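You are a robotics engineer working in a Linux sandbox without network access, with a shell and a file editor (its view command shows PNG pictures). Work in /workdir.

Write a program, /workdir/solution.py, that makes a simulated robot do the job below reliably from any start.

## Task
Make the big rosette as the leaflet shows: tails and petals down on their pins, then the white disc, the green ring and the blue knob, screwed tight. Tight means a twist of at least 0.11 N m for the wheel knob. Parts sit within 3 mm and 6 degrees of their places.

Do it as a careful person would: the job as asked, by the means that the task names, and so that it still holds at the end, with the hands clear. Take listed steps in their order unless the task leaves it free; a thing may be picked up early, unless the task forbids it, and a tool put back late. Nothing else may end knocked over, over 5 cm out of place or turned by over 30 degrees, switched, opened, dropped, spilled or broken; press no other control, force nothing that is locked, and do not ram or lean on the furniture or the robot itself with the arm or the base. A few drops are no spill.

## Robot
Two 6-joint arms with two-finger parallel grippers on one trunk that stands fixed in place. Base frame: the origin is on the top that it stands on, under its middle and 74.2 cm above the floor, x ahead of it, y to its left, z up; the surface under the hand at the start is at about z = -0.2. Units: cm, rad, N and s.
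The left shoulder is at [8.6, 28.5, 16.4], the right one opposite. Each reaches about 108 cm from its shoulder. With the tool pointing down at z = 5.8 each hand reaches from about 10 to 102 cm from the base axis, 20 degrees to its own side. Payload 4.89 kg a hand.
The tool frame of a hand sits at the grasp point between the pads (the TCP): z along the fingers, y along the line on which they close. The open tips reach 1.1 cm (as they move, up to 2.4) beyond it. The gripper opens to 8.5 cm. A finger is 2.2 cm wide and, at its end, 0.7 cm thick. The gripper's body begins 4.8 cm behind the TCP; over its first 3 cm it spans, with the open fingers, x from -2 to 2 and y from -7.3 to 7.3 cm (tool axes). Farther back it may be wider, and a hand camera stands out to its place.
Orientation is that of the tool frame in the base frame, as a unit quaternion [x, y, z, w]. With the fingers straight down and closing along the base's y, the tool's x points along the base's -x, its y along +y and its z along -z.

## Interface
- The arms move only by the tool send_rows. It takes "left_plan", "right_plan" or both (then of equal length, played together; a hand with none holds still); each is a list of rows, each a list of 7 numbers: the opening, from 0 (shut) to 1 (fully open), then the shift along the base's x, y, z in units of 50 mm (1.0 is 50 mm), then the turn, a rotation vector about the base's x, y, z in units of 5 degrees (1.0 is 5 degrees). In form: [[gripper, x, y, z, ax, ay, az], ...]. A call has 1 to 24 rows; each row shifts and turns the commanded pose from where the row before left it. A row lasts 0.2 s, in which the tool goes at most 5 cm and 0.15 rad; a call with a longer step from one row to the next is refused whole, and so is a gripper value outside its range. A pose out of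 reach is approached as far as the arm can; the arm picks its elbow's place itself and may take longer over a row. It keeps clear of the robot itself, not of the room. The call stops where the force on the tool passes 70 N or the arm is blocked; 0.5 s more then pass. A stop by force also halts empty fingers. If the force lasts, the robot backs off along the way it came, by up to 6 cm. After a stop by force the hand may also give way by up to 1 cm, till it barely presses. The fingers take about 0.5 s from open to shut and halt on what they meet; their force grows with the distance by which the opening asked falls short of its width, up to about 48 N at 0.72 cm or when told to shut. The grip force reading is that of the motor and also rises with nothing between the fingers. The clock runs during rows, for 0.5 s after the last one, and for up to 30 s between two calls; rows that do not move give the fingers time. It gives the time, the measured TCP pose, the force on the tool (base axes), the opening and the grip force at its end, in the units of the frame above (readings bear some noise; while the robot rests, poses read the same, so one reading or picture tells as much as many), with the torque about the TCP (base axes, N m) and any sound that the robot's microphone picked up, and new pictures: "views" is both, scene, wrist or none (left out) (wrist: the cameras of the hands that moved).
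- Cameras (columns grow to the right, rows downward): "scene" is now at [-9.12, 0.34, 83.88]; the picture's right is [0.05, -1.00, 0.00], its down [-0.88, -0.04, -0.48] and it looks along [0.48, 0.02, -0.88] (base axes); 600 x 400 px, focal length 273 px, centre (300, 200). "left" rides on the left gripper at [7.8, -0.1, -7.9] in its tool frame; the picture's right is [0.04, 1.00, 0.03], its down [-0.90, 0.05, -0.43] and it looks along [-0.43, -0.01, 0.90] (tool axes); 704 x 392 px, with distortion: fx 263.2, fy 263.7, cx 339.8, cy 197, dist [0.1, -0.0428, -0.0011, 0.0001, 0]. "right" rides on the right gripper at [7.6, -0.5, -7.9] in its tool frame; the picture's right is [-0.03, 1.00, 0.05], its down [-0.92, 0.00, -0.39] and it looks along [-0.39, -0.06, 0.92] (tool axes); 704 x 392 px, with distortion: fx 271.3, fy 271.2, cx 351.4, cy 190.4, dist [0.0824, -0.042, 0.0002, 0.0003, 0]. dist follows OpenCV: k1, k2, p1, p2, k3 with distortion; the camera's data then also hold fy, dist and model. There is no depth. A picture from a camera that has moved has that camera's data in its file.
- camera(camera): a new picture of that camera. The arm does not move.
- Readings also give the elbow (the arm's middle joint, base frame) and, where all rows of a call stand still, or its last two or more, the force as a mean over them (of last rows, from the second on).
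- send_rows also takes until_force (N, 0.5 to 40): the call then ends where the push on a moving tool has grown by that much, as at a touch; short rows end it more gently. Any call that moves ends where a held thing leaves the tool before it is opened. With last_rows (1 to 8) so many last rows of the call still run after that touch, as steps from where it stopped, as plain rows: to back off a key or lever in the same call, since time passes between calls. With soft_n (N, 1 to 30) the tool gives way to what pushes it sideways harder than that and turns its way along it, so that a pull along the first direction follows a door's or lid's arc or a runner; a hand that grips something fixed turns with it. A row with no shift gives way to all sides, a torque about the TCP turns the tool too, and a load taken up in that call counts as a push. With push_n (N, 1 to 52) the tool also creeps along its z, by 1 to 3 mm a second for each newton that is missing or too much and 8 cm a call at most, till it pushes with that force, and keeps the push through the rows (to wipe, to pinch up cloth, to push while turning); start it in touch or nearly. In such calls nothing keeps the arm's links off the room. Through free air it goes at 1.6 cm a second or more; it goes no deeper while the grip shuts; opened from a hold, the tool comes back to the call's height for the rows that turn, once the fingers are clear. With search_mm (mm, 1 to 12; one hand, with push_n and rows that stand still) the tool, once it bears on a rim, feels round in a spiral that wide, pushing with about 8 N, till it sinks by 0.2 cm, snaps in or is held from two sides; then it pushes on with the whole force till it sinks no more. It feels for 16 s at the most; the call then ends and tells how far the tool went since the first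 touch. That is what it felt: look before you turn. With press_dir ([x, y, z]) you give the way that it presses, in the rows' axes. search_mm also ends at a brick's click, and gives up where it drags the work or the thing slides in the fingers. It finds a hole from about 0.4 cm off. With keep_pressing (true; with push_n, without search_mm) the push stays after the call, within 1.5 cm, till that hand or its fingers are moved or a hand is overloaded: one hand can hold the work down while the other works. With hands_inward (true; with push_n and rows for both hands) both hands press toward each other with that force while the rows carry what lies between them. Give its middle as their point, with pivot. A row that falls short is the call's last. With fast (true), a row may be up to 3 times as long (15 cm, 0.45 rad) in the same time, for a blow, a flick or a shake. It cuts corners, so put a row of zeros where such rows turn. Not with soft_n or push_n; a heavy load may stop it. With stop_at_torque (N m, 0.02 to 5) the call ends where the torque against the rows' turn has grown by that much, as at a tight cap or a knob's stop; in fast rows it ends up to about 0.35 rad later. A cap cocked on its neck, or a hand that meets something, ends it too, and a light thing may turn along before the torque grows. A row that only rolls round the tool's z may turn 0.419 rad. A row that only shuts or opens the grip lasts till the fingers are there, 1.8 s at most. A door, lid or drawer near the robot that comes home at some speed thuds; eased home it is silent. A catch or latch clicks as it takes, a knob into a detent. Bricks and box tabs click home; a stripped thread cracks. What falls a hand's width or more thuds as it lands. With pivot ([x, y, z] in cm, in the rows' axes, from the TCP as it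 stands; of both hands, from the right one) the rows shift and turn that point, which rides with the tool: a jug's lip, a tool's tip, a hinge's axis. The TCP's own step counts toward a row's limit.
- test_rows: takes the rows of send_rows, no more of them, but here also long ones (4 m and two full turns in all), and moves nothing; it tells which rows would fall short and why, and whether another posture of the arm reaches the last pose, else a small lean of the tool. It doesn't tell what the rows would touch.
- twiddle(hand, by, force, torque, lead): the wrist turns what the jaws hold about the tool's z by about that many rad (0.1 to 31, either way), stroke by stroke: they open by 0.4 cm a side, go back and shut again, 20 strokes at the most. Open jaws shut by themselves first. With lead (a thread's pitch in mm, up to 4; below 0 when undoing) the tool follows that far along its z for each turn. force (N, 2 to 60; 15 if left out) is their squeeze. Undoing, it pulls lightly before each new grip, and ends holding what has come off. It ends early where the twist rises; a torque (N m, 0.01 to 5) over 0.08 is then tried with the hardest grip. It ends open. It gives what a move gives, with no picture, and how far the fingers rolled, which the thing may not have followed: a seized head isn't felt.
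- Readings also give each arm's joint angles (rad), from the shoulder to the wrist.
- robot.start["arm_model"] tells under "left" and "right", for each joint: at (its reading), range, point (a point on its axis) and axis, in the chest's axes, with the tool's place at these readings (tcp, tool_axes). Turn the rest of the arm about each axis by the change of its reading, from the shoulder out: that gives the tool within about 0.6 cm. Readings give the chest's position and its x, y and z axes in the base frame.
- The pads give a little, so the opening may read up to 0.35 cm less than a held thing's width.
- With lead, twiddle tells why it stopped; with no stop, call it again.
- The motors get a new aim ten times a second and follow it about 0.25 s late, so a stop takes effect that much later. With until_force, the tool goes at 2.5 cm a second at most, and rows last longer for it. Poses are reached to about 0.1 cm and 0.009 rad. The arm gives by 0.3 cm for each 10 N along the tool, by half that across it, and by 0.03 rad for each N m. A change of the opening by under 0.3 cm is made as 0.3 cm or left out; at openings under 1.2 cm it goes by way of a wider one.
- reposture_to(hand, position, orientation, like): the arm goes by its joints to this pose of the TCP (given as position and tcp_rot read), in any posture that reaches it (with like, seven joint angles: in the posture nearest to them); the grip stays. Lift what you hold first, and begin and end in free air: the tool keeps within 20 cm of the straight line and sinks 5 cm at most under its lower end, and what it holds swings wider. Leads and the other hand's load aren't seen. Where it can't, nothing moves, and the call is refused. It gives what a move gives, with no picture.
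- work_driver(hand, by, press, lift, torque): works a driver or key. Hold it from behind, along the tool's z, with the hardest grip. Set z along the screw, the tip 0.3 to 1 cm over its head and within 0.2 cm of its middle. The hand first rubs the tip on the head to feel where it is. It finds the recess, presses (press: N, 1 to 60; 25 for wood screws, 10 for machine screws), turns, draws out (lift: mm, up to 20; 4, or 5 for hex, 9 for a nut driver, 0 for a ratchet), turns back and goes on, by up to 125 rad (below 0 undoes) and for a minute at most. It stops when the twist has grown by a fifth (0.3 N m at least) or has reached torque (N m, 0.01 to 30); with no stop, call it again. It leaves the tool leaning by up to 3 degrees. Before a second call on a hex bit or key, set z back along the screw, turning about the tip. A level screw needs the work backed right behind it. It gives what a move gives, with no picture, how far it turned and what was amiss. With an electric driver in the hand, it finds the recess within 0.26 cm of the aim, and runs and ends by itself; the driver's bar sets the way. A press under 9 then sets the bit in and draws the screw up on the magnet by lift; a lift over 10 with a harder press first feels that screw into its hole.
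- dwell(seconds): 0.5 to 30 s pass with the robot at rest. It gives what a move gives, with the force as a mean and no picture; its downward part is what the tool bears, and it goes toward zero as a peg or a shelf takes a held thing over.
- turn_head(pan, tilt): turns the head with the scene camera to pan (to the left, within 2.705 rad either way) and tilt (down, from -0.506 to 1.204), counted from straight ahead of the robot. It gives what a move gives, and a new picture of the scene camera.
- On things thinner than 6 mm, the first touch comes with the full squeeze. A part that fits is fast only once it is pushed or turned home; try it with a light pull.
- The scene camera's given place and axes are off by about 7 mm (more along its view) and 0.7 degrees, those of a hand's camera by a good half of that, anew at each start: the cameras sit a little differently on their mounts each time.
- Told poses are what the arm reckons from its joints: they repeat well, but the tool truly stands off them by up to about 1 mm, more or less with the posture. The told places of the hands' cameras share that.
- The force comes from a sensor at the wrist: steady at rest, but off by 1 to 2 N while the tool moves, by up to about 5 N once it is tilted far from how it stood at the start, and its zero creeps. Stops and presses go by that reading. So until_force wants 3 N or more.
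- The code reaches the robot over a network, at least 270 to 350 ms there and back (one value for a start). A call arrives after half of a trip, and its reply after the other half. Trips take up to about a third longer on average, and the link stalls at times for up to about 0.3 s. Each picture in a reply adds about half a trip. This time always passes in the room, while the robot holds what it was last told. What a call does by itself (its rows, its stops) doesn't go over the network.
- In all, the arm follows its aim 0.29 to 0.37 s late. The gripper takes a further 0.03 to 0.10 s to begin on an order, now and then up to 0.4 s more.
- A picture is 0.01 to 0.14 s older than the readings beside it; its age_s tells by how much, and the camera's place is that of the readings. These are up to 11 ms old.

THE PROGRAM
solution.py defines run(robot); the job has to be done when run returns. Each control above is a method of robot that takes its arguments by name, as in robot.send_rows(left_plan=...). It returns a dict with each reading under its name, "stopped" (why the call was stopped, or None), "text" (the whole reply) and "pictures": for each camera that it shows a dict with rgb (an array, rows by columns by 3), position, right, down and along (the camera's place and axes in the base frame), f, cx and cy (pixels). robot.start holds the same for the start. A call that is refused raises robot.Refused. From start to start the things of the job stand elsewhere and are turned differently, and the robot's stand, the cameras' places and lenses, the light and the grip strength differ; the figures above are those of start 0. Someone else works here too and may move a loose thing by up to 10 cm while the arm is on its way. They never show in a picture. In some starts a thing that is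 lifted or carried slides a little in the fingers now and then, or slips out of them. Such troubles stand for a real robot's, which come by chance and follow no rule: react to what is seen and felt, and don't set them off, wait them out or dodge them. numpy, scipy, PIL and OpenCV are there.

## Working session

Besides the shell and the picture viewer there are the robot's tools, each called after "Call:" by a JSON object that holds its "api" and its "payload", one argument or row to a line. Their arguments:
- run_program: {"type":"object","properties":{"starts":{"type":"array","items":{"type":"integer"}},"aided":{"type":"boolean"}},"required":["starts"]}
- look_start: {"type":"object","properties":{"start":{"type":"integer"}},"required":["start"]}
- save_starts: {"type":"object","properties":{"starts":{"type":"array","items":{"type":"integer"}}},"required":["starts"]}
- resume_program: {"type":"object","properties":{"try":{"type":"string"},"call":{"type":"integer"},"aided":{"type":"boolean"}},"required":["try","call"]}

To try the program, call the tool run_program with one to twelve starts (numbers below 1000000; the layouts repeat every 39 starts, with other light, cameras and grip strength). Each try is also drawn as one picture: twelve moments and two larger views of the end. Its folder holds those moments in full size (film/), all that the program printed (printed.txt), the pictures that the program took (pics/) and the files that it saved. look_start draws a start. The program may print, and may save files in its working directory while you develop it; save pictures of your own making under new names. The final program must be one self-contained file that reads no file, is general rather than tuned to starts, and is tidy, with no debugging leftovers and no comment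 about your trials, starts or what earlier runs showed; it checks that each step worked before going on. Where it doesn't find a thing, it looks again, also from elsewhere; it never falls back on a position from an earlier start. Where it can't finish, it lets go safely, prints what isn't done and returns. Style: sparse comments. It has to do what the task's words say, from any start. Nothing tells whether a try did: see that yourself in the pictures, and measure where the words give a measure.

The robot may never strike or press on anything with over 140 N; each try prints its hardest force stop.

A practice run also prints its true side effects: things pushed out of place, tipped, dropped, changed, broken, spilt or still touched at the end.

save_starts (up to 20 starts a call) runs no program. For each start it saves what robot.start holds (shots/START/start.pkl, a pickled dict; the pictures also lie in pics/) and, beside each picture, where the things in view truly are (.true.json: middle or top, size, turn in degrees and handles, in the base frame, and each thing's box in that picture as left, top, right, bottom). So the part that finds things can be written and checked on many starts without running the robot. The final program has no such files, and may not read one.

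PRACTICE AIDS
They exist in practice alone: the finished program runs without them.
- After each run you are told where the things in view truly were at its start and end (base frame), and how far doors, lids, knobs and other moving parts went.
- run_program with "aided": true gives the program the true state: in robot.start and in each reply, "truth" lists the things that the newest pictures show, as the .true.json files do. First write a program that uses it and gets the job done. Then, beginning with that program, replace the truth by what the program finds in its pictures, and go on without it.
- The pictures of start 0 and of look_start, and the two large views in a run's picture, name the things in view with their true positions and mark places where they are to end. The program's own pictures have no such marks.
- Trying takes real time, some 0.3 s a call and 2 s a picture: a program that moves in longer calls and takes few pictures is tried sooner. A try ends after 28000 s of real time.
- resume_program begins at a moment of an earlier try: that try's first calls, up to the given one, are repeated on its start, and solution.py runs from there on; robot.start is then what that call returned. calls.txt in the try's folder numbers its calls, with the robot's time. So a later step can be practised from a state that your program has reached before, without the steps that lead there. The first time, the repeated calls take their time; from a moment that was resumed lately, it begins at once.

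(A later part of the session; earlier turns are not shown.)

Call:
{"api": "run_program", "payload": {
  "starts": [3,1,4,5],
  "aided": true
}}

```text
start 3: the program ran to its end; ended at 503 s after 213 calls; force stops 0; side effects: none; picture: runs/022_start3/film.png
truly, at the start (base frame, cm): rosette backing middle [30.5, 10.7, 1.5], turned -84.0 degrees; rosette petal middle [29.7, -15.8, 0.7], turned -94.0 degrees; rosette petal middle [30.9, -26.7, 0.7], turned -84.0 degrees; rosette petal middle [38.4, -15.8, 0.7], turned -72.0 degrees; rosette petal middle [38.7, -25.9, 0.7], turned -84.0 degrees; rosette petal middle [45.5, -14.7, 0.7], turned -84.0 degrees; rosette petal middle [46.5, -25.0, 0.7], turned -84.0 degrees; rosette tail middle [27.8, 39.0, 0.7], turned 10.0 degrees; rosette tail middle [26.6, 33.2, 0.7], turned -177.0 degrees; rosette disc middle [39.4, 39.5, 0.4], turned -96.0 degrees; rosette ring middle [40.6, 26.9, 0.1], turned 68.0 degrees; wheel knob middle [13.9, 23.2, -0.2], turned -114.0 degrees; big rosette leaflet middle [61.2, 9.5, 12.4], turned -84.0 degrees; petal tray middle [38.2, -20.7, -0.1], turned -84.0 degrees; rosette parts tray middle [32.9, 35.3, -0.1], turned -87.0 degrees
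truly, at the end (base frame, cm): rosette backing middle [30.5, 10.7, 1.5], turned -84.0 degrees; rosette petal middle [29.7, -15.8, 0.7], turned -94.0 degrees; rosette petal middle [30.9, -26.7, 0.7], turned -84.0 degrees; rosette petal middle [38.4, -15.8, 0.7], turned -72.0 degrees; rosette petal middle [38.7, -25.9, 0.7], turned -84.0 degrees; rosette petal middle [45.5, -14.7, 0.7], turned -84.0 degrees; rosette petal middle [46.5, -25.0, 0.7], turned -84.0 degrees; rosette tail middle [22.5, 16.4, -0.1], turned -141.0 degrees; rosette tail middle [22.6, 9.8, 0.3], turned -174.0 degrees; rosette tail middle [26.5, 33.5, 0.7], turned 169.0 degrees; rosette disc middle [39.0, 39.3, 0.4], turned -95.0 degrees; rosette ring middle [40.2, 26.8, 0.1], turned 67.0 degrees; wheel knob middle [13.9, 23.2, -0.2], turned -114.0 degrees; white t-shirt middle [44.1, -47.4, 2.3], its own corners (two of the hem, then the upper outer ends) [[36.3, -48.6, -0.7], [43.4, -47.1, -0.7], [49.9, -56.7, -0.8], [38.0, -40.2, -0.8]], the middle of its top edge [52.7, -48.9, -0.4], 20% lying open; rosette parts tray middle [32.5, 35.1, -0.1], turned -87.0 degrees; petal tray middle [38.2, -20.7, -0.1], turned -84.0 degrees
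@ 64 the fingers have missed
@ 76 something is in the way of the fingers
@ 123 the left arm is held up
@ 132 the left arm is held up
@ 141 the left arm is held up
@ 150 the left arm is held up
@ 159 the left arm is held up
@ 168 the left arm is held up
@ 177 the left arm is held up
@ 186 the left arm is held up
@ 195 the left arm is held up
@ 204 the left arm is held up
@ 213 the left arm is held up
the left arm is held up
calls 213 cpu 25

start 1: the program ran to its end; ended at 835 s after 363 calls; force stops 0; side effects: rosette tray a is still touched; picture: runs/022_start1/film.png
truly, at the start (base frame, cm): rosette backing middle [27.7, 2.9, 1.6], turned -57.0 degrees; rosette petal middle [29.2, -25.0, 0.9], turned -94.0 degrees; rosette petal middle [28.4, -35.3, 0.9], turned -94.0 degrees; rosette petal middle [37.5, -25.7, 0.9], turned -94.0 degrees; rosette petal middle [36.7, -35.9, 0.9], turned -94.0 degrees; rosette petal middle [45.7, -26.3, 0.9], turned -94.0 degrees; rosette petal middle [44.1, -37.1, 0.9], turned -78.0 degrees; rosette tail middle [31.6, 41.1, 1.0], turned 175.0 degrees; rosette tail middle [29.3, 35.7, 1.0], turned -9.0 degrees; rosette tail middle [30.5, 29.3, 1.0], turned 175.0 degrees; rosette disc middle [45.2, 34.2, 0.6], turned 44.0 degrees; rosette ring middle [44.2, 23.5, 0.3], turned 102.0 degrees; wheel knob middle [28.3, 22.2, 0.5], turned -13.0 degrees; big rosette leaflet middle [62.7, 1.9, 12.5], turned -91.0 degrees; rosette parts tray middle [37.2, 30.5, 0.1], turned -95.0 degrees; petal tray middle [37.1, -30.8, 0.1], turned -94.0 degrees
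truly, at the end (base frame, cm): rosette backing middle [27.9, 2.7, 1.6], turned -56.0 degrees; rosette petal middle [26.1, -15.7, -0.3], turned 1.0 degrees; rosette petal middle [28.4, -35.3, 0.9], turned -95.0 degrees; rosette petal middle [37.5, -25.7, 0.9], turned -95.0 degrees; rosette petal middle [36.7, -35.9, 0.9], turned -95.0 degrees; rosette petal middle [44.2, -37.1, 0.9], turned -78.0 degrees; rosette tail middle [19.4, 1.5, 0.4], turned -160.0 degrees; rosette tail middle [21.1, -1.9, 0.4], turned -147.0 degrees; rosette tail middle [23.7, -4.7, 0.4], turned -132.0 degrees; rosette disc middle [45.2, 34.2, 0.6], turned 44.0 degrees; rosette ring middle [44.2, 23.5, 0.3], turned 102.0 degrees; wheel knob middle [28.3, 22.2, 0.5], turned -13.0 degrees; petal tray middle [37.1, -30.8, 0.1], turned -95.0 degrees; rosette parts tray middle [37.3, 30.5, 0.1], turned -95.0 degrees; big rosette leaflet middle [62.7, 1.9, 12.5], turned -91.0 degrees; white t-shirt middle [39.7, -53.8, 2.5], its own corners (two of the hem, then the upper outer ends) [[31.7, -54.1, -0.6], [39.0, -53.4, -0.6], [44.4, -63.7, -0.6], [34.3, -46.0, -0.6]], the middle of its top edge [48.0, -56.2, -0.2], 20% lying open
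@ 105 something is in the way of the fingers
@ 115 something is in the way of the fingers
@ 124 something is in the way of the fingers
@ 133 something is in the way of the fingers
@ 142 something is in the way of the fingers
@ 151 something is in the way of the fingers
@ 160 something is in the way of the fingers
@ 169 something is in the way of the fingers
@ 178 something is in the way of the fingers
@ 224 something is in the way of the fingers
@ 269 something is in the way of the fingers
@ 279 something is in the way of the fingers
@ 288 something is in the way of the fingers
@ 299 something is in the way of the fingers
@ 309 something is in the way of the fingers
@ 318 something is in the way of the fingers
@ 327 something is in the way of the fingers
@ 336 something is in the way of the fingers
@ 345 something is in the way of the fingers
@ 354 something is in the way of the fingers
@ 363 something is in the way of the fingers
something is in the way of the fingers
calls 363 cpu 28

start 4: the program ran to its end; ended at 1719 s after 662 calls; force stops 0; side effects: none; picture: runs/022_start4/film.png
truly, at the start (base frame, cm): rosette backing middle [41.3, 7.7, 2.0], turned -12.0 degrees; rosette petal middle [29.3, -19.6, 1.2], turned 66.0 degrees; rosette petal middle [29.3, -28.0, 1.2], turned 120.0 degrees; rosette petal middle [37.4, -19.4, 1.2], turned -95.0 degrees; rosette petal middle [38.6, -27.7, 1.2], turned -83.0 degrees; rosette petal middle [46.0, -16.2, 1.2], turned -83.0 degrees; rosette petal middle [47.3, -26.6, 1.2], turned -83.0 degrees; rosette tail middle [28.2, 42.3, 1.1], turned 175.0 degrees; rosette tail middle [26.4, 36.8, 1.1], turned 157.0 degrees; rosette disc middle [40.5, 43.3, 0.8], turned 122.0 degrees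; rosette ring middle [41.7, 27.7, 0.5], turned 123.0 degrees; wheel knob middle [25.1, 30.5, 0.7], turned -82.0 degrees; big rosette leaflet middle [62.4, 9.8, 12.8], turned -88.0 degrees; petal tray middle [37.9, -22.5, 0.3], turned -83.0 degrees
truly, at the end (base frame, cm): rosette backing middle [39.6, 5.3, 2.0], turned -13.0 degrees; rosette petal middle [35.3, 7.4, 1.5], turned -165.0 degrees; rosette petal middle [36.6, 12.5, 1.5], turned 136.0 degrees; rosette petal middle [44.2, 5.1, 1.5], turned -47.0 degrees; rosette petal middle [45.5, 10.3, 1.5], turned 14.0 degrees; rosette petal middle [41.7, 14.0, 1.5], turned 74.0 degrees; rosette petal middle [39.3, 3.8, 1.5], turned -100.0 degrees; rosette tail middle [33.8, -1.4, 0.7], turned -119.0 degrees; rosette tail middle [37.5, -3.0, 0.7], turned -104.0 degrees; rosette tail middle [41.5, -3.4, 0.7], turned -91.0 degrees; rosette disc middle [40.4, 8.9, 2.7], turned -48.0 degrees; rosette ring middle [40.5, 8.9, 3.0], turned -48.0 degrees; wheel knob middle [40.4, 8.9, 4.2], turned 169.0 degrees; white t-shirt middle [42.4, -47.1, 2.7], its own corners (two of the hem, then the upper outer ends) [[34.5, -47.8, -0.4], [41.6, -46.7, -0.4], [47.6, -56.7, -0.4], [36.6, -39.6, -0.4]], the middle of its top edge [50.8, -49.0, 0.0], 20% lying open; big rosette leaflet middle [62.4, 9.8, 12.8], turned -88.0 degrees; petal tray middle [37.9, -22.5, 0.3], turned -83.0 degrees
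@ 243 the right arm is held up
@ 291 something is in the way of the fingers
@ 302 the fingers have missed
@ 315 the fingers have missed
@ 502 the knob needs another grip
calls 662 cpu 45

start 5: the program ran to its end; ended at 706 s after 281 calls; force stops 0; side effects: rosette back is still touched; picture: runs/022_start5/film.png
truly, at the start (base frame, cm): rosette backing middle [34.8, 8.0, 2.1], turned -79.0 degrees; rosette petal middle [27.8, -14.6, 1.4], turned 81.0 degrees; rosette petal middle [26.7, -24.8, 1.4], turned -95.0 degrees; rosette petal middle [36.4, -15.5, 1.4], turned -128.0 degrees; rosette petal middle [35.3, -24.1, 1.4], turned 93.0 degrees; rosette petal middle [43.1, -15.7, 1.4], turned 76.0 degrees; rosette petal middle [42.7, -26.1, 1.4], turned -95.0 degrees; rosette tail middle [31.9, 45.2, 1.2], turned 143.0 degrees; rosette tail middle [33.3, 39.0, 1.2], turned 138.0 degrees; rosette tail middle [36.1, 49.3, 1.2], turned 138.0 degrees; rosette disc middle [47.5, 43.2, 1.0], turned -125.0 degrees; rosette ring middle [44.5, 30.3, 0.7], turned 143.0 degrees; wheel knob middle [28.0, 32.9, 0.9], turned 134.0 degrees; big rosette leaflet middle [62.3, 9.0, 13.0], turned -95.0 degrees; rosette parts tray middle [38.1, 39.1, 0.4], turned -107.0 degrees; petal tray middle [35.2, -19.8, 0.5], turned -95.0 degrees
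truly, at the end (base frame, cm): rosette backing middle [35.0, 8.1, 2.1], turned -79.0 degrees; rosette petal middle [27.8, -14.6, 1.4], turned 81.0 degrees; rosette petal middle [26.7, -24.8, 1.4], turned -95.0 degrees; rosette petal middle [36.4, -15.5, 1.4], turned -128.0 degrees; rosette petal middle [34.2, 0.6, 0.1], turned 178.0 degrees; rosette petal middle [43.1, -15.7, 1.4], turned 76.0 degrees; rosette petal middle [42.7, -26.1, 1.4], turned -95.0 degrees; rosette tail middle [26.7, 10.4, 0.9], turned 177.0 degrees; rosette tail middle [26.9, 6.6, 0.9], turned -169.0 degrees; rosette tail middle [28.1, 2.9, 0.9], turned -155.0 degrees; rosette disc middle [47.5, 43.2, 1.0], turned -125.0 degrees; rosette ring middle [44.5, 30.3, 0.7], turned 143.0 degrees; wheel knob middle [28.0, 32.9, 0.9], turned 134.0 degrees; petal tray middle [35.2, -19.8, 0.5], turned -95.0 degrees; rosette parts tray middle [38.1, 39.1, 0.4], turned -107.0 degrees; big rosette leaflet middle [62.3, 9.0, 13.0], turned -95.0 degrees
@ 178 something is in the way of the fingers
@ 189 something is in the way of the fingers
@ 200 something is in the way of the fingers
@ 211 something is in the way of the fingers
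@ 221 something is in the way of the fingers
@ 231 something is in the way of the fingers
@ 242 something is in the way of the fingers
@ 252 something is in the way of the fingers
@ 262 something is in the way of the fingers
@ 271 something is in the way of the fingers
@ 281 something is in the way of the fingers
something is in the way of the fingers
calls 281 cpu 23
```

```bash
cd /workdir && ls && ls dev runs && wc -l dev/*.py && cat dev/p2_arm.py
```

```text
dev
pics
runs
shots
solution.py
start0
dev:
base0.py
base1.py
build.sh
cal_004_start0.pkl
cal_005_start14.pkl
cal_005_start19.pkl
cal_005_start3.pkl
cal_005_start5.pkl
cal_005_start8.pkl
cal_005_start9.pkl
dv.py
ed.py
exp_head.py
exp_torque.py
geo.py
lib.py
mont.py
p1_vision.py
p2_arm.py
p3_job.py
p4_collect.py
p4_drop.py
p9_trace.py
t1.py
t10.py
t2.py
t3.py
t4.py
t5.py
t6.py
t7.py
t8.py
t9.py
tr.sh
tv.py

runs:
002_start0
003_start0
004_start0
005_start14
005_start19
005_start3
005_start5
005_start8
005_start9
006_start0
007_start1
007_start10
007_start11
007_start2
007_start4
007_start6
007_start7
007_start9
008_start11
008_start19
008_start6
009_start11
009_start19
009_start6
010_start19
011_start19
012_start19
013_start19
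014_start19
015_start19
016_start2
016_start3
016_start6
017_start6
018_start3
019_start2
019_start3
019_start6
020_start3
021_start2
022_start1
022_start3
022_start4
022_start5
    33 dev/base0.py
    57 dev/base1.py
    29 dev/dv.py
     9 dev/ed.py
     5 dev/exp_head.py
    18 dev/exp_torque.py
    59 dev/geo.py
  1138 dev/lib.py
    17 dev/mont.py
   469 dev/p1_vision.py
   160 dev/p2_arm.py
   509 dev/p3_job.py
    17 dev/p4_collect.py
    25 dev/p4_drop.py
    78 dev/p9_trace.py
     9 dev/t1.py
    10 dev/t10.py
    21 dev/t2.py
    45 dev/t3.py
    36 dev/t4.py
    24 dev/t5.py
    11 dev/t6.py
    23 dev/t7.py
    11 dev/t8.py
    10 dev/t9.py
    47 dev/tv.py
  2870 total


DOWN = turn(y=np.pi)
FULL_OPENING = 8.5
SLOW = 1.5
ROW_UNITS = np.array([5.0] * 3 + [5 * DEG] * 3)
FINEST_STEP = np.array([0.1] * 3 + [0.5 * DEG] * 3)
# Corners of the finger tips, the gripper's body, the camera and the wrist, in the tool frame.
HAND = np.array([(x, side * y, z) for xs, y, z in (((-1.1, 1.1), 4, 2.4), ((-2, 2), 6.5, -4.8), ((10.5,), 3, -7),
                                                  ((-5, 5), 5, -14), ((-6, 6), 6, -24))
                 for x in xs for side in (-1, 1)])


class Setback(Exception):
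    """A step did not work out."""


class Arm:
    def __init__(self, robot, side):
        self.robot, self.side = robot, side
        model = robot.start["arm_model"][side]
        joints = np.array(model["point"])
        self.base = joints[0] + robot.start["chest position"]
        self.offset = (joints[5] - joints[0]) @ model["axis"][1]
        self.outer = np.sign(self.base[1])
        self.opening = 1.0
        self.note(robot.start)
        self.mount = inv(self.pose) @ told_pose(robot.start["pictures"][side])
        self.mount_error = np.zeros(6)

    def note(self, reply):
        position, rotation, self.width, self.moment = (reply[f"{self.side}_{name}"]
                                                       for name in ("position", "tcp_rot", "grip_width", "moment"))
        self.pose = pose_of(position, Rotation.from_quat(rotation).as_matrix())
        return reply

    def posture(self, pose):
        """The distance from shoulder to wrist and the roll of the last joint at this pose of the tool."""
        wrist = carry(pose, (0, 0, -24.2)) - self.base
        swing = np.arctan2(wrist[1], wrist[0]) - np.arcsin(np.clip(self.offset / norm(wrist[:2]), -1, 1))
        across = np.array([-np.sin(swing), np.cos(swing), 0])
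        inward = np.cross(across, pose[:3, 2])
        inward /= norm(inward)
        return norm(wrist + 10 * inward - self.offset * across), np.arctan2(inward @ pose[:3, 1], inward @ pose[:3, 0])

    def reaches(self, pose):
        span, roll = self.posture(pose)
        return 15.7 < span < 79 and abs(roll) < 2.94

    def between(self, start, end, share):
        """A pose on the way that bends round the arm's base and never rolls through the wrist's end stop."""
        position, along = ((1 - share) * start + share * end)[:3, [3, 2]].T
        length, angle = norm(step_between(start, end).reshape(2, 3), axis=1)
        bulge = 2 * max(0, length + 15 * angle - 9)
        least = min(27, *(norm(pose[:2, 3] - self.base[:2]) + bulge * gone for pose, gone in ((start, share), (end, 1 - share))))
        outward = position[:2] - self.base[:2]
        position[:2] = self.base[:2] + outward * max(1, least / norm(outward))
        along = along / norm(along)
        across = np.cross([1, 0, 0], along) / norm(along[1:])
        pose = pose_of(position, np.c_[np.cross(across, along), across, along])
        roll = (1 - share) * self.posture(start)[1] + share * self.posture(end)[1]
        return pose @ turn(z=self.posture(pose)[1] - roll)

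    def steps(self, poses, pace):
        steps = []
        for start, end in zip([self.pose, *poses], poses):
            for count in itertools.count(1):
                way = [self.between(start, end, share) for share in np.linspace(0, 1, count + 1)]
                leg = np.array([step_between(a, b) for a, b in zip(way, way[1:])])
                if norm(leg[:, :3], axis=1).max() <= pace and norm(leg[:, 3:], axis=1).max() <= 0.145:
                    break
            steps += [*leg, np.zeros(6)]
        return steps

    def plan(self, steps):
        return {self.side + "_plan": [[self.opening, *(step / ROW_UNITS).tolist()] for step in steps]}

    def can_go(self, *poses):
        steps = np.array(self.steps(poses, 4))
        merged = [group.sum(0) for group in np.array_split(steps, min(len(steps), 24))]
        return not any("short" in key for key in self.robot.test_rows(**self.plan(merged)))

    def send(self, steps, views="none", **options):
        for first in range(0, len(steps), 24):
            reply = self.note(self.robot.send_rows(**self.plan(steps[first:first + 24]), **options,
                                                   views=views if first + 24 >= len(steps) else "none"))
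            if reply["stopped"]:
                break
        return reply

    def go(self, *poses, pace=3.5, views="none"):
        """pace is in cm for each row. Slow moves are those near things: a touch ends them."""
        for way in poses, poses[-1:]:
            reply = self.send(self.steps(way, pace), views, **({"until_force": 10} if pace <= SLOW else {}))
            distance, angle = norm(step_between(self.pose, poses[-1]).reshape(2, 3), axis=1)
            if reply["stopped"]:
                break
            if distance < 1 and angle < 0.1:
                return reply
        raise Setback(f"the {self.side} arm is held up")

    def look(self, *poses, pace=3.5):
        reply = self.go(*poses, pace=pace, views="wrist") if poses else self.robot.camera(camera=self.side)
        return View(reply["pictures"][self.side], self.mount, self.mount_error, self.width)

    def settle(self, goal, points):
        """The arm moves in whole steps: takes those that bring the points (tool frame) right over their goal."""
        def miss(step):
            return (carry(goal, points) - carry(stepped(self.pose, step * FINEST_STEP), points))[:, :2]

        def cost(step):
            return norm(miss(step), axis=1).max() + 0.008 * norm(step[3:] - wanted) ** 2 + 0.02 * step.any()

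        for _ in range(3):
            wanted = (step_between(self.pose, goal) / FINEST_STEP)[3:]
            choices = [np.r_[0, 0, 0, np.rint(wanted) + trim] for trim in itertools.product((0, -1, 1), repeat=3)]
            for step in choices:
                step[:2] = np.rint(miss(step).mean(0) / FINEST_STEP[:2])
            step = min([np.zeros(6), *choices], key=cost)
            if not step.any():
                return
            self.send([step * FINEST_STEP, np.zeros(6)])

    def feel(self, way, force, pace):
        """Goes this way slowly, and tells whether a touch ended it."""
        count = int(norm(way) / pace) + 1
        return bool(self.send([np.r_[way, 0, 0, 0] / count] * count, until_force=force)["stopped"])

    def twist(self, centre, angle, torque):
        """Turns clockwise about the vertical through the centre, bearing down a little. Tells whether it stuck."""
        count = int(angle / 0.09) + 1
        return bool(self.send([np.array([0, 0, -0.1, 0, 0, -angle]) / count] * count, stop_at_torque=torque,
                              pivot=(centre - self.pose[:3, 3]).tolist())["stopped"])

    def wring(self, torque):
        """Turns clockwise bit by bit, and tells whether the hand came to rest against this torque."""
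        for _ in range(10):
            self.send([np.array([0, 0, 0, 0, 0, -1.5 * DEG])] * 3 + [np.zeros(6)] * 6)
            if self.moment[2] >= torque:
                return True
        return False

    def grip(self, width):
        self.opening = float(np.clip(width / FULL_OPENING, 0, 1))
        self.send([np.zeros(6)] * 3)

    def take(self, goal, width):
        """Feels its way to the goal, and grips what is expected to have this width."""
        self.go(goal @ shift(z=-1.8), pace=SLOW)
        self.settle(goal @ shift(z=-1.8), [(0, 0, 2)])
        self.feel(goal[:3, 3] - self.pose[:3, 3], 4, 0.2)
        if self.pose[2, 3] > goal[2, 3] + 0.3:
            raise Setback("something is in the way of the fingers")
        self.grip(0)
        if abs(self.width - width) > 0.4:
            raise Setback("the fingers have missed")

    def raised(self, height):
        """The pose drawn back along the fingers to this height."""
        return self.pose @ shift(z=max(0, height - self.pose[2, 3]) / self.pose[2, 2])
```

```bash
cd /workdir && cat dev/p3_job.py
```

```text
Step = namedtuple("Step", "colour kind seat")

# width: between the jaws; grips: where along the part the finger tips may go, and how far over its underside;
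# travel: from the top of the pins down to the seat; gap: how far over the seat it may be when it is let go;
# lean: how far the hand may lean there, in degrees.
Handling = namedtuple("Handling", "width grips travel gap lean")
HANDLING = {"tail": Handling(2.38, [(1.2, 0.15), (0.5, 0.15), (2.2, 0.15), (3.0, 0.15)], 0.75, 0.35, 24),
            "petal": Handling(4.68, [(0.7, 0.15)], 0.75, 0.35, 24),
            "disc": Handling(2.98, [(0, 0.8)], 2.6, 0.35, 24),
            "ring": Handling(5.79, [(0, 0.25)], 1.0, 0.35, 18),
            "knob": Handling(3.79, [(0, 0.4)], 1.0, 1.15, 0)}
FINGER_GAP = 0.45
CARRY_HEIGHT = 6.3
STROKE = 1.75
SNUG, TIGHT = 0.12, 0.23


def overhead(x, y, z, pitch=0):
    return shift(x, y, z) @ turn(y=pitch * DEG) @ DOWN


def finger_prints(width):
    """Points under the two finger tips, in the tool frame."""
    return np.array([(x, side * (width / 2 + y), tip_reach(width))
                     for x in (-1.1, -0.4, 0.4, 1.1) for y in (0.4, 0.8) for side in (-1, 1)])


class Job:
    def __init__(self, robot):
        self.robot = robot
        self.left, self.right = self.arms = Arm(robot, "left"), Arm(robot, "right")
        self.arm = self.left
        self.size = 0.96
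        self.backing = shift(z=-0.5)
        self.leaflet = None
        self.survey = None
        self.steps, self.done = [], []
        self.held, self.grip = None, None
        self.left_at = None
        self.failed_picks = []

    # What is known of the work

    @property
    def other(self):
        return self.right if self.arm is self.left else self.left

    @property
    def table(self):
        return self.backing[2, 3]

    def shape(self, kind):
        return moved(SHAPES[kind], np.eye(4), self.size)

    def width(self, kind):
        return HANDLING[kind].width * self.size

    def seat(self, step):
        seat = SEATS[step.kind][step.seat]
        return pose_of(self.size * seat[:3, 3], seat[:3, :3])

    def assembly(self):
        """The backing and what is on it. Seated parts have some play, so their edges count less."""
        parts = [moved(SHAPES[step.kind], self.seat(step), self.size, 0.25) for step in self.done]
        return sum(parts, self.shape("backing"))

    def load(self):
        return None if self.held is None else solid(self.shape(self.held)[0], self.grip)

    def is_seated(self, step, pose):
        offset = inv(self.backing @ self.seat(step)) @ pose
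        return (norm(offset[:2, 3]) < 0.3 and -0.35 < offset[2, 3] < HANDLING[step.kind].gap and tilt(offset) < 4 * DEG
                and (step.kind in ROUND or abs(heading(offset)) < 5 * DEG))

    def is_built_in(self, kind, pose):
        offsets = [inv(self.backing @ self.seat(step)) @ pose for step in self.done if step.kind == kind]
        return any(norm(offset[:2, 3]) < 1 and abs(heading(offset)) < 12 * DEG for offset in offsets)

    def before_leaflet(self, points, margin):
        x, y, z = carry(inv(self.leaflet), points).T
        return np.all((z > margin) | (abs(x) > 21 + margin) | (y > 30.5 + margin))

    def allows(self, tool):
        return self.arm.reaches(tool) and self.before_leaflet(carry(tool, HAND), 0.5)

    def colour_match(self, view, step, pose):
        body = self.shape(step.kind)[0]
        return likeness(paint([view], carry(pose, lifted(body.points - 0.2 * body.normals, body.high))), step.colour)

    # Looking

    def use(self, arm):
        """Makes this the working arm and swings the other one out of its way."""
        self.arm = arm
        parking = overhead(44, 54 * self.other.outer, 19)
        if apart(self.other.pose, parking) > 2:
            self.other.go(self.other.raised(10), overhead(38, 35 * self.other.outer, 21), parking)

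    def lookouts(self, first, middle_first):
        for arm in sorted(self.arms, key=lambda arm: arm is not first):
            self.use(arm)
            places = [(33, 30, 32, 5), (33, 0, 32, 5)][::-1 if middle_first else 1]
            for x, y, z, pitch in places + [(33, 18, 26, 28), (35, 22, 30, -12), (33, 42, 26, 20)]:
                self.survey = arm.look(arm.raised(10), overhead(x, 6 + arm.outer * y, z, pitch))
                yield self.survey

    def look_over(self, pose, height):
        """A view with the camera nearly straight above the pose."""
        outward = pose[:2, 3] + (5, 0) - self.arm.base[:2]
        x, y = self.arm.base[:2] + outward * max(1, 27 / norm(outward))
        tool = overhead(x, y, height, np.clip(2 * (27 - norm(outward)), 0, 25))
        while not self.before_leaflet(carry(tool, HAND), 2):
            tool = shift(-1) @ tool
        return self.arm.look(self.arm.raised(10), tool)

    def read_leaflet(self, attempt):
        self.use(self.left)
        view = self.arm.look(overhead(36 - attempt, (10, 20, 0)[attempt % 3], 30, -25))
        face, share = find_leaflet(view, self.table)
        colours = [paint([view], carry(face, points)) for points in DRAWN_TAILS]
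        match_of = {order: [likeness(colour, name) for colour, name in zip(colours, order)]
                    for order in itertools.permutations(("orange", "white", "green"))}
        order = max(match_of, key=lambda order: sum(match_of[order]))
        if share < 0.6 or min(match_of[order]) < -0.15:
            raise Setback("the leaflet cannot be read")
        self.leaflet = face
        self.steps = [*(Step(order[seat], "tail", seat) for seat in (1, 0, 2)),
                      *(Step("orange", "petal", seat) for seat in range(6)),
                      Step("white", "disc", 0), Step("green", "ring", 0), Step("blue", "knob", 0)]

    def spot_backing(self, view):
        shape, y = self.assembly(), view.tool[1, 3]
        screens = [] if self.held is None else [carry(view.tool, self.load())]
        guesses = scan(view, shape, self.table, ((12, y - 30), (58, y + 30)), False, 4, 0.3, screens)
        found = best_of(fit([view], shape, guess, LYING, held=self.load()) for guess in guesses
                        if self.before_leaflet(guess[:3, 3], 0))
        return level(found.pose) if found.share > 0.55 else None

    def find_backing(self):
        for view in self.lookouts(self.arm, True):
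            pose = self.spot_backing(view)
            if pose is not None:
                return pose
        raise Setback("the backing is not in sight")

    def track_backing(self, view):
        """Updates the backing's pose from a close view. If it has been moved, finds it anew and returns False."""
        found = fit_or_search([view], self.assembly(), self.backing, (0.3, 0.3, 0.03, 0, 0, 0.03),
                              (0.4, 0.4, 0.03, 0, 0, 0.05), self.load())
        if found.share > 0.5:
            stayed = apart(found.pose, self.backing) < 0.5
            self.backing = found.pose
            return stayed
        pose = self.spot_backing(self.look_over(self.backing, 21))
        if pose is None and self.held:
            raise Setback("the backing has been moved")
        pose = self.find_backing() if pose is None else pose
        pose[2, 3] = self.table
        self.backing = fit([self.look_over(pose, 15)], self.assembly(), pose, ON_TABLE, held=self.load()).pose
        return False

    def calibrate(self, arm, attempt):
        """Measures the kit and this hand's camera mount by looking at the backing from all round."""
        self.use(arm)
        pose = self.find_backing()
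        self.use(arm)
        centre = shift(*pose[:2, 3], self.table)
        roll = arm.posture(centre @ overhead(0, 0, 9))[1]
        tools = [centre @ turn(z=angle * DEG - roll) @ overhead(x, y, z + attempt // 2, pitch)
                 for angle, x, y, z, pitch in ((-110, 4, 0, 9, 0), (0, 2, -4, 9, 0), (0, 0, 0, 9, -20), (0, 5, 0, 9, 25),
                                               (0, 2, 4, 9, 0), (110, 4, 0, 9, 0), (110, 4, 0, 17, 0))]
        views = [arm.look(tool) for tool in tools if self.allows(tool) and arm.can_go(tool)]
        if len(views) < 4:
            raise Setback("there is no room to look at the backing")
        arm.mount_error[:] = 0
        found, size = calibrate(views, self.shape("backing"), pose, 0.03)
        if found.share < 0.6:
            arm.mount_error[:] = 0
            raise Setback("the views of the backing do not agree")
        self.backing, self.size = found.pose, self.size * size

    def locate(self, views, kind, guess):
        return fit_or_search(views, self.shape(kind), guess, LYING, TILTED, floor=self.table - 0.7)

    def sightings(self, view, step, area, heights, spread):
        """Where in the area the view may show such a loose part, the likeliest first."""
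        shape, scored = self.shape(step.kind), []
        for height in heights:
            for guess in scan(view, shape, self.table + height, area, step.kind in ROUND, 40 // len(heights)):
                if self.before_leaflet(guess[:3, 3], 0):
                    pose, share = fit([view], shape, guess, spread, (3, 2, 2))
                    colour = self.colour_match(view, step, pose)
                    if share > 0.45 and colour > -0.12 and not self.is_built_in(step.kind, pose):
                        scored.append((share + min(colour, 0.2), pose))
        poses = [pose for _, pose in sorted(scored, key=lambda entry: -entry[0])]
        return [pose for i, pose in enumerate(poses) if all(apart(pose, other) > 1 for other in poses[:i])][:3]

    def guesses(self, step):
        """Searches where the part left the fingers, if it did, and then the whole table."""
        if self.left_at is not None:
            place = self.left_at[:2, 3]
            for aside in 0, 6:
                view = self.look_over(shift(y=aside) @ self.left_at, 19)
                sightings = self.sightings(view, step, (place - 7, place + 7), (0.3, 1.3, 2.3, 3.3), TILTED)
                yield from sorted(sightings, key=lambda pose: apart(pose, self.left_at) > 4)
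        for view in self.lookouts(self.right if step.kind == "petal" else self.left, self.left_at is not None):
            y = view.tool[1, 3]
            yield from self.sightings(view, step, ((5, y - 32), (66, y + 32)), [0.9], LYING)

    def find(self, step):
        for guess in self.guesses(step):
            if self.arm.outer * guess[1, 3] > -22:
                view = self.look_over(guess, 14)
                pose, share = self.locate([view], step.kind, guess)
                if share > 0.72 and self.colour_match(view, step, pose) > 0:
                    if apart(pose, self.backing) < 13:
                        self.track_backing(view)
                    if not self.is_built_in(step.kind, pose):
                        return pose, view
        raise Setback(f"the {step.colour} {step.kind} is not in sight")

    # Handling

    def way_to_room(self, view):
        """How the backing has to be shifted for the finished rosette to clear the things around it."""
        clutter = Clutter(view, self.backing[:2, 3], 27, self.table + 1.2,
                          [solid(prism, self.backing) for prism in self.shape("backing")[:3]], 0.024, 4)
        parts = [moved(SHAPES[step.kind], self.backing @ self.seat(step), self.size)[0] for step in self.steps]
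        edge = np.vstack([np.r_[part.points, part.corners] for part in parts])
        needed = np.where(norm(edge - self.backing[:2, 3], axis=1) > 10, 0.9, 0.3)
        ways = np.mgrid[-8:8.1:0.5, -8:8.1:0.5].reshape(2, -1).T
        spare = (clutter.clearance(edge + ways[:, None], 10) - needed).min(1)
        if spare[len(ways) // 2] >= 0 or spare.max() < 0:
            return np.zeros(2)
        return ways[np.argmax(np.minimum(spare, 0.7) - 0.15 * norm(ways, axis=1) - 2 * (spare < 0))]

    def make_room(self, attempt):
        """Slides the backing by its stud where that is needed."""
        arm = self.arm
        for _ in range(4):
            arm.opening = 1.0
            x, y, _ = carry(self.backing, (4, 0, 0))
            view = arm.look(arm.raised(10), overhead(np.clip(x, 26, 38), y, 30, 5))
            if not self.track_backing(view):
                continue
            way = self.way_to_room(view)
            if not way.any():
                return
            arm.opening = 2.5 / FULL_OPENING
            if self.track_backing(arm.look(overhead(*self.backing[:2, 3], self.table + 9.5))):
                arm.go(overhead(*self.backing[:2, 3], self.table + 7.8))
                if arm.feel((0, 0, -2.3), 5, 0.2):
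                    raise Setback("the stud cannot be taken")
                arm.grip(0)
                start = arm.pose
                arm.feel((*way, 0.1), 12, 0.25)
                self.backing = shift(*(arm.pose - start)[:2, 3]) @ self.backing
                self.track_backing(self.let_go())

    def grasp(self, kind, x, z, angle, lean):
        """The tool's pose in the part's frame. A positive lean (degrees) raises the camera."""
        tips = shift(x * self.size, 0, z + 1.1 * abs(np.sin(lean * DEG))) @ turn(z=angle * DEG) @ turn(y=lean * DEG)
        return tips @ overhead(0, 0, tip_reach(self.width(kind)))

    def grasps(self, kind):
        """Cost, lean and tool pose in the part's frame. The best are upright, with the camera over the holes."""
        turns = [(0, angle) for angle in range(0, 360, 10)] if kind in ROUND else [(0, 0), (3, 180)]
        for rank, place in enumerate(HANDLING[kind].grips):
            for (cost, angle), lean in itertools.product(turns, range(-30, 49, 6)):
                yield cost + 0.5 * rank + (lean / 12) ** 2, abs(lean), self.grasp(kind, *place, angle, lean)

    def seating_pose(self, step, grip):
        """The tool's pose with the part on its seat. For round parts, the camera is on the arm's own side."""
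        seat = self.backing @ self.seat(step)
        if step.kind in ROUND:
            seat = seat @ turn(z=self.arm.outer * np.pi / 2 - heading(seat @ inv(grip)))
        return seat @ inv(grip)

    def choose_grasp(self, step, pose, view):
        """The tool's pose in the part's frame, and whether the part can be seated from that grasp."""
        clutter = Clutter(view, pose[:2, 3], 9, pose[2, 3] + 0.7,
                          [solid(prism, pose) for prism in self.shape(step.kind) if prism.corners is not None])
        prints = finger_prints(self.width(step.kind) + 2 * FINGER_GAP)
        choices = []
        for cost, lean, tool in self.grasps(step.kind):
            pick = pose @ tool
            if self.allows(pick):
                direct = lean <= HANDLING[step.kind].lean and self.allows(self.seating_pose(step, inv(tool)))
                tips = carry(pick, prints)
                cost += 0.1 * abs(self.arm.posture(pick)[1])
                cost += 20 * np.exp(-clutter.clearance(tips, 10) / 0.4).mean()
                cost += sum(4 for failed in self.failed_picks if norm(tips[:, None] - failed, axis=2).min(1).max() < 0.7)
                choices += [(cost + 8, False, tool)] + [(cost, True, tool)] * bool(direct)
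        out_of_reach = []
        for _, direct, tool in sorted(choices, key=lambda choice: choice[0])[:150]:
            pick, seated = pose @ tool, self.seating_pose(step, inv(tool))
            if any(abs(tool - other).max() < 0.05 for other in out_of_reach):
                continue
            if not self.arm.can_go(pick @ shift(z=-8), pick):
                out_of_reach.append(tool)
            elif not direct or self.arm.can_go(shift(z=5) @ seated, seated):
                return tool, direct
        raise Setback(f"the {step.kind} is out of reach")

    def carrying_pose(self):
        arm = self.arm
        return arm.raised(arm.pose[2, 3] + self.table + CARRY_HEIGHT - carry(arm.pose, self.load())[:, 2].min())

    def check_grip(self, view):
        """Measures how the part sits in the fingers."""
        if self.arm.width < 0.5:
            raise Setback(f"the {self.held} has slipped out")
        found = fit_or_search([view], self.shape(self.held), view.tool @ self.grip, (0.3, 0.1, 0.05, 0.006, 0.012, 0.05),
                              (0.5, 0.1, 0.3, 0.04, 0.15, 0.08))
        if found.share < 0.45:
            raise Setback(f"the {self.held} sits badly in the fingers")
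        self.grip = inv(view.tool) @ found.pose

    def pick(self, step, pose, view, tool):
        arm, width = self.arm, self.width(step.kind)
        arm.opening = (width + 2 * FINGER_GAP) / FULL_OPENING
        arm.go(pose @ tool @ shift(z=-8))
        close = arm.look(pose @ tool @ shift(z=-3.5), pace=SLOW)
        seen, share = self.locate([view, close], step.kind, pose)
        if share < 0.55:
            raise Setback(f"the {step.kind} has been moved")
        if step.kind in ROUND:
            seen = seen @ turn(z=heading(pose) - heading(seen))
        goal = seen @ tool
        self.failed_picks.append(carry(goal, finger_prints(width + 2 * FINGER_GAP)))
        arm.take(goal, width)
        self.failed_picks.pop()
        self.held, self.grip = step.kind, inv(arm.pose) @ seen
        self.check_grip(arm.look(shift(z=1) @ arm.pose, self.carrying_pose(), pace=SLOW))

    def let_go(self):
        self.arm.grip(max(self.arm.width + 0.7, 2))
        if self.held:
            self.held, self.left_at = None, self.arm.pose @ self.grip
        return self.arm.look(self.arm.pose @ shift(z=-4), pace=SLOW)

    def set_down(self):
        """Lays the held part on a free spot from which it can be taken with an upright hand."""
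        arm, body = self.arm, self.shape(self.held)[0]
        clutter = Clutter(self.survey, self.survey.tool[:2, 3], 30, self.table + 0.7)
        spots = lifted(np.mgrid[18:52:1.5, -36:56:1.5].reshape(2, -1).T, self.table + 2.2)
        spots = spots[abs(norm(spots[:, :2] - arm.base[:2], axis=1) - 39) < 11]
        needs = np.r_[lifted(np.r_[body.points, body.points / 2], 0), carry(inv(self.grip), finger_prints(arm.width + 1))]
        choices = []
        for angle in range(0, 360, 30):
            room = clutter.clearance(spots[:, None] + carry(turn(z=angle * DEG), needs), 0).min(1)
            for spot, free in zip(spots[room > 0.2], room[room > 0.2]):
                tool = shift(*spot) @ turn(z=angle * DEG) @ inv(self.grip)
                if self.allows(shift(z=-2.2) @ tool):
                    twist = abs(arm.posture(tool)[1] - arm.posture(arm.pose)[1])
                    choices.append((apart(tool, arm.pose) + apart(tool, self.backing) + twist - 15 * min(free, 2), tool))
        for _, tool in sorted(choices, key=lambda choice: choice[0])[:200:10]:
            if arm.can_go(shift(z=CARRY_HEIGHT - 2.2) @ tool, shift(z=-2.2) @ tool):
                arm.go(shift(z=CARRY_HEIGHT - 2.2) @ tool, tool, pace=2.5)
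                break
        arm.feel((0, 0, self.table - 0.4 - (arm.pose @ self.grip)[2, 3]), 4, 0.15)
        self.let_go()

    def line_up(self, step):
        """Brings the part over its seat, looking at both, and returns the tool's pose for seating it."""
        arm, height = self.arm, HANDLING[step.kind].travel * self.size
        for _ in range(4):
            goal = self.seating_pose(step, self.grip)
            rise = self.table + CARRY_HEIGHT - (goal @ self.grip)[2, 3]
            aside = -6.5 * arm.outer * (step.kind in ROUND)
            view = arm.look(self.carrying_pose(), shift(0, aside, rise) @ goal, pace=2.5)
            self.check_grip(view)
            if not self.track_backing(view):
                continue
            if step.kind not in ROUND:
                view = arm.look(shift(z=height + 0.5) @ self.seating_pose(step, self.grip), pace=SLOW)
                self.check_grip(view)
                if not self.track_backing(view):
                    continue
            goal = self.seating_pose(step, self.grip)
            if step.kind == "ring":
                disc = self.backing @ self.seat(self.done[-1])
                seen = fit([view], self.shape("disc"), disc, (0.3, 0.3, 0.03, 0, 0, 0), held=self.load()).pose
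                goal = shift(*(seen - disc)[:2, 3]) @ goal
            return goal
        raise Setback("the backing does not stay put")

    def lower_onto_seat(self, step):
        arm, holes = self.arm, self.size * lifted(HOLES[step.kind], 0)
        for x, y in (0, 0), (0, 0), (0.1, 0), (-0.1, 0), (0, 0.1), (0, -0.1):
            goal = self.line_up(step) @ shift(x, y)
            above = shift(z=HANDLING[step.kind].travel * self.size + 0.4) @ goal
            arm.go(shift(z=arm.pose[2, 3] - above[2, 3]) @ above, above, pace=SLOW)
            arm.settle(above, carry(self.grip, holes))
            arm.feel((0, 0, goal[2, 3] - 0.4 - arm.pose[2, 3]), 7, 0.1)
            self.check_grip(arm.look())
            gap = carry(inv(self.backing @ self.seat(step)) @ arm.pose @ self.grip, holes)[:, 2].max()
            _log("GAP", step, round(gap, 2))
            if gap < HANDLING[step.kind].gap:
                return
            arm.go(above, pace=0.3)
        raise Setback(f"the {step.kind} does not go down")

    def add(self, step, attempt):
        pose, view = self.find(step)
        if not self.is_seated(step, pose):
            tool, direct = self.choose_grasp(step, pose, view)
            self.pick(step, pose, view, tool)
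            if not direct:
                raise Setback(f"the {step.kind} needs another grip")
            self.lower_onto_seat(step)
            seat = self.backing @ self.seat(step)
            if step.kind == "knob":
                self.arm.twist(seat[:3, 3], 1.2, SNUG)
            pose, share = self.locate([self.let_go()], step.kind, seat)
            if share < 0.55 or not self.is_seated(step, pose):
                raise Setback(f"the {step.kind} is not on its seat")
        self.done.append(step)
        self.left_at = None

    def screw_down(self, tool):
        """Turns the knob stroke by stroke: briskly till it is snug, then slowly till it is tight."""
        arm, snug = self.arm, False
        for _ in range(40):
            arm.grip(self.width("knob") + 2 * FINGER_GAP)
            arm.go(tool @ turn(z=-STROKE / 2))
            idle = arm.moment[2]
            arm.grip(0)
            if abs(arm.width - self.width("knob")) > 0.4 or abs(idle) > 0.1:
                break
            if snug and arm.wring(idle + TIGHT):
                return
            snug = not snug and arm.twist(tool[:3, 3], STROKE, SNUG)
        raise Setback("the knob does not get tight")

    def tightening_poses(self):
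        """The left hand on the knob, and the right hand on the nearest petal, leaning away from it."""
        petal = min((self.backing @ self.seat(step) for step in self.steps if step.kind == "petal"),
                    key=lambda seat: seat[1, 3])
        knob = self.backing @ self.seat(self.steps[-1])
        return (pose_of(knob[:3, 3], petal[:3, :3]) @ self.grasp("knob", 0, 0.4, 0, 0),
                petal @ self.grasp("petal", 1.0, 0, 180, -36))

    def tighten(self, attempt):
        self.use(self.left)
        self.left.opening = (self.width("knob") + 2 * FINGER_GAP) / FULL_OPENING
        self.right.opening = (self.width("petal") + 2 * FINGER_GAP) / FULL_OPENING
        if not self.track_backing(self.left.look(self.left.raised(10), shift(z=5) @ self.tightening_poses()[0])):
            raise Setback("the backing has been moved")
        on_knob, on_petal = self.tightening_poses()
        self.left.take(on_knob, self.width("knob"))
        try:
            self.right.go(overhead(38, -35, 21), on_petal @ shift(z=-8))
            self.right.take(on_petal, self.width("petal") - 0.1)
            self.screw_down(on_knob)
        finally:
            self.left.grip(self.width("knob") + 2 * FINGER_GAP)
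            self.right.grip(self.width("petal") + 2 * FINGER_GAP)
            self.right.go(self.right.pose @ shift(z=-10), pace=2)
        seat = self.backing @ self.seat(self.steps[-1])
        pose, share = self.locate([self.let_go()], "knob", seat)
        _log("KNOB", share, (pose - seat)[:3, 3].round(2))
        if share < 0.55 or pose[2, 3] > seat[2, 3] + 0.25:
            raise Setback("the knob sticks before it is down")

    # The course of the job

    def free_hand(self):
        """Leaves the working hand empty and above the work."""
        arm = self.arm
        if self.held:
            arm.go(self.carrying_pose(), pace=SLOW)
            if arm.width > 0.5:
                self.set_down()
        if arm.opening == 0:
            self.let_go()
        arm.go(arm.raised(9), pace=2)

    def persist(self, action, *arguments, tries=12):
        for attempt in range(tries):
            try:
                if attempt:
                    self.free_hand()
                return action(*arguments, attempt)
            except (Setback, self.robot.Refused):
                if attempt == tries - 1:
                    raise

    def run(self):
        for arm in self.arms:
            arm.go(shift(min(0, 36 - arm.pose[0, 3]), 0, 1) @ arm.pose)
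        self.persist(self.read_leaflet)
        self.persist(self.calibrate, self.right)
        self.persist(self.calibrate, self.left)
        self.persist(self.make_room)
        for step in self.steps:
            self.persist(self.add, step)
        self.persist(self.tighten)
        self.use(self.left)
        self.look_over(self.backing, 21)


def run(robot):
    try:
        Job(robot).run()
    except Setback as setback:
        print(setback)
```

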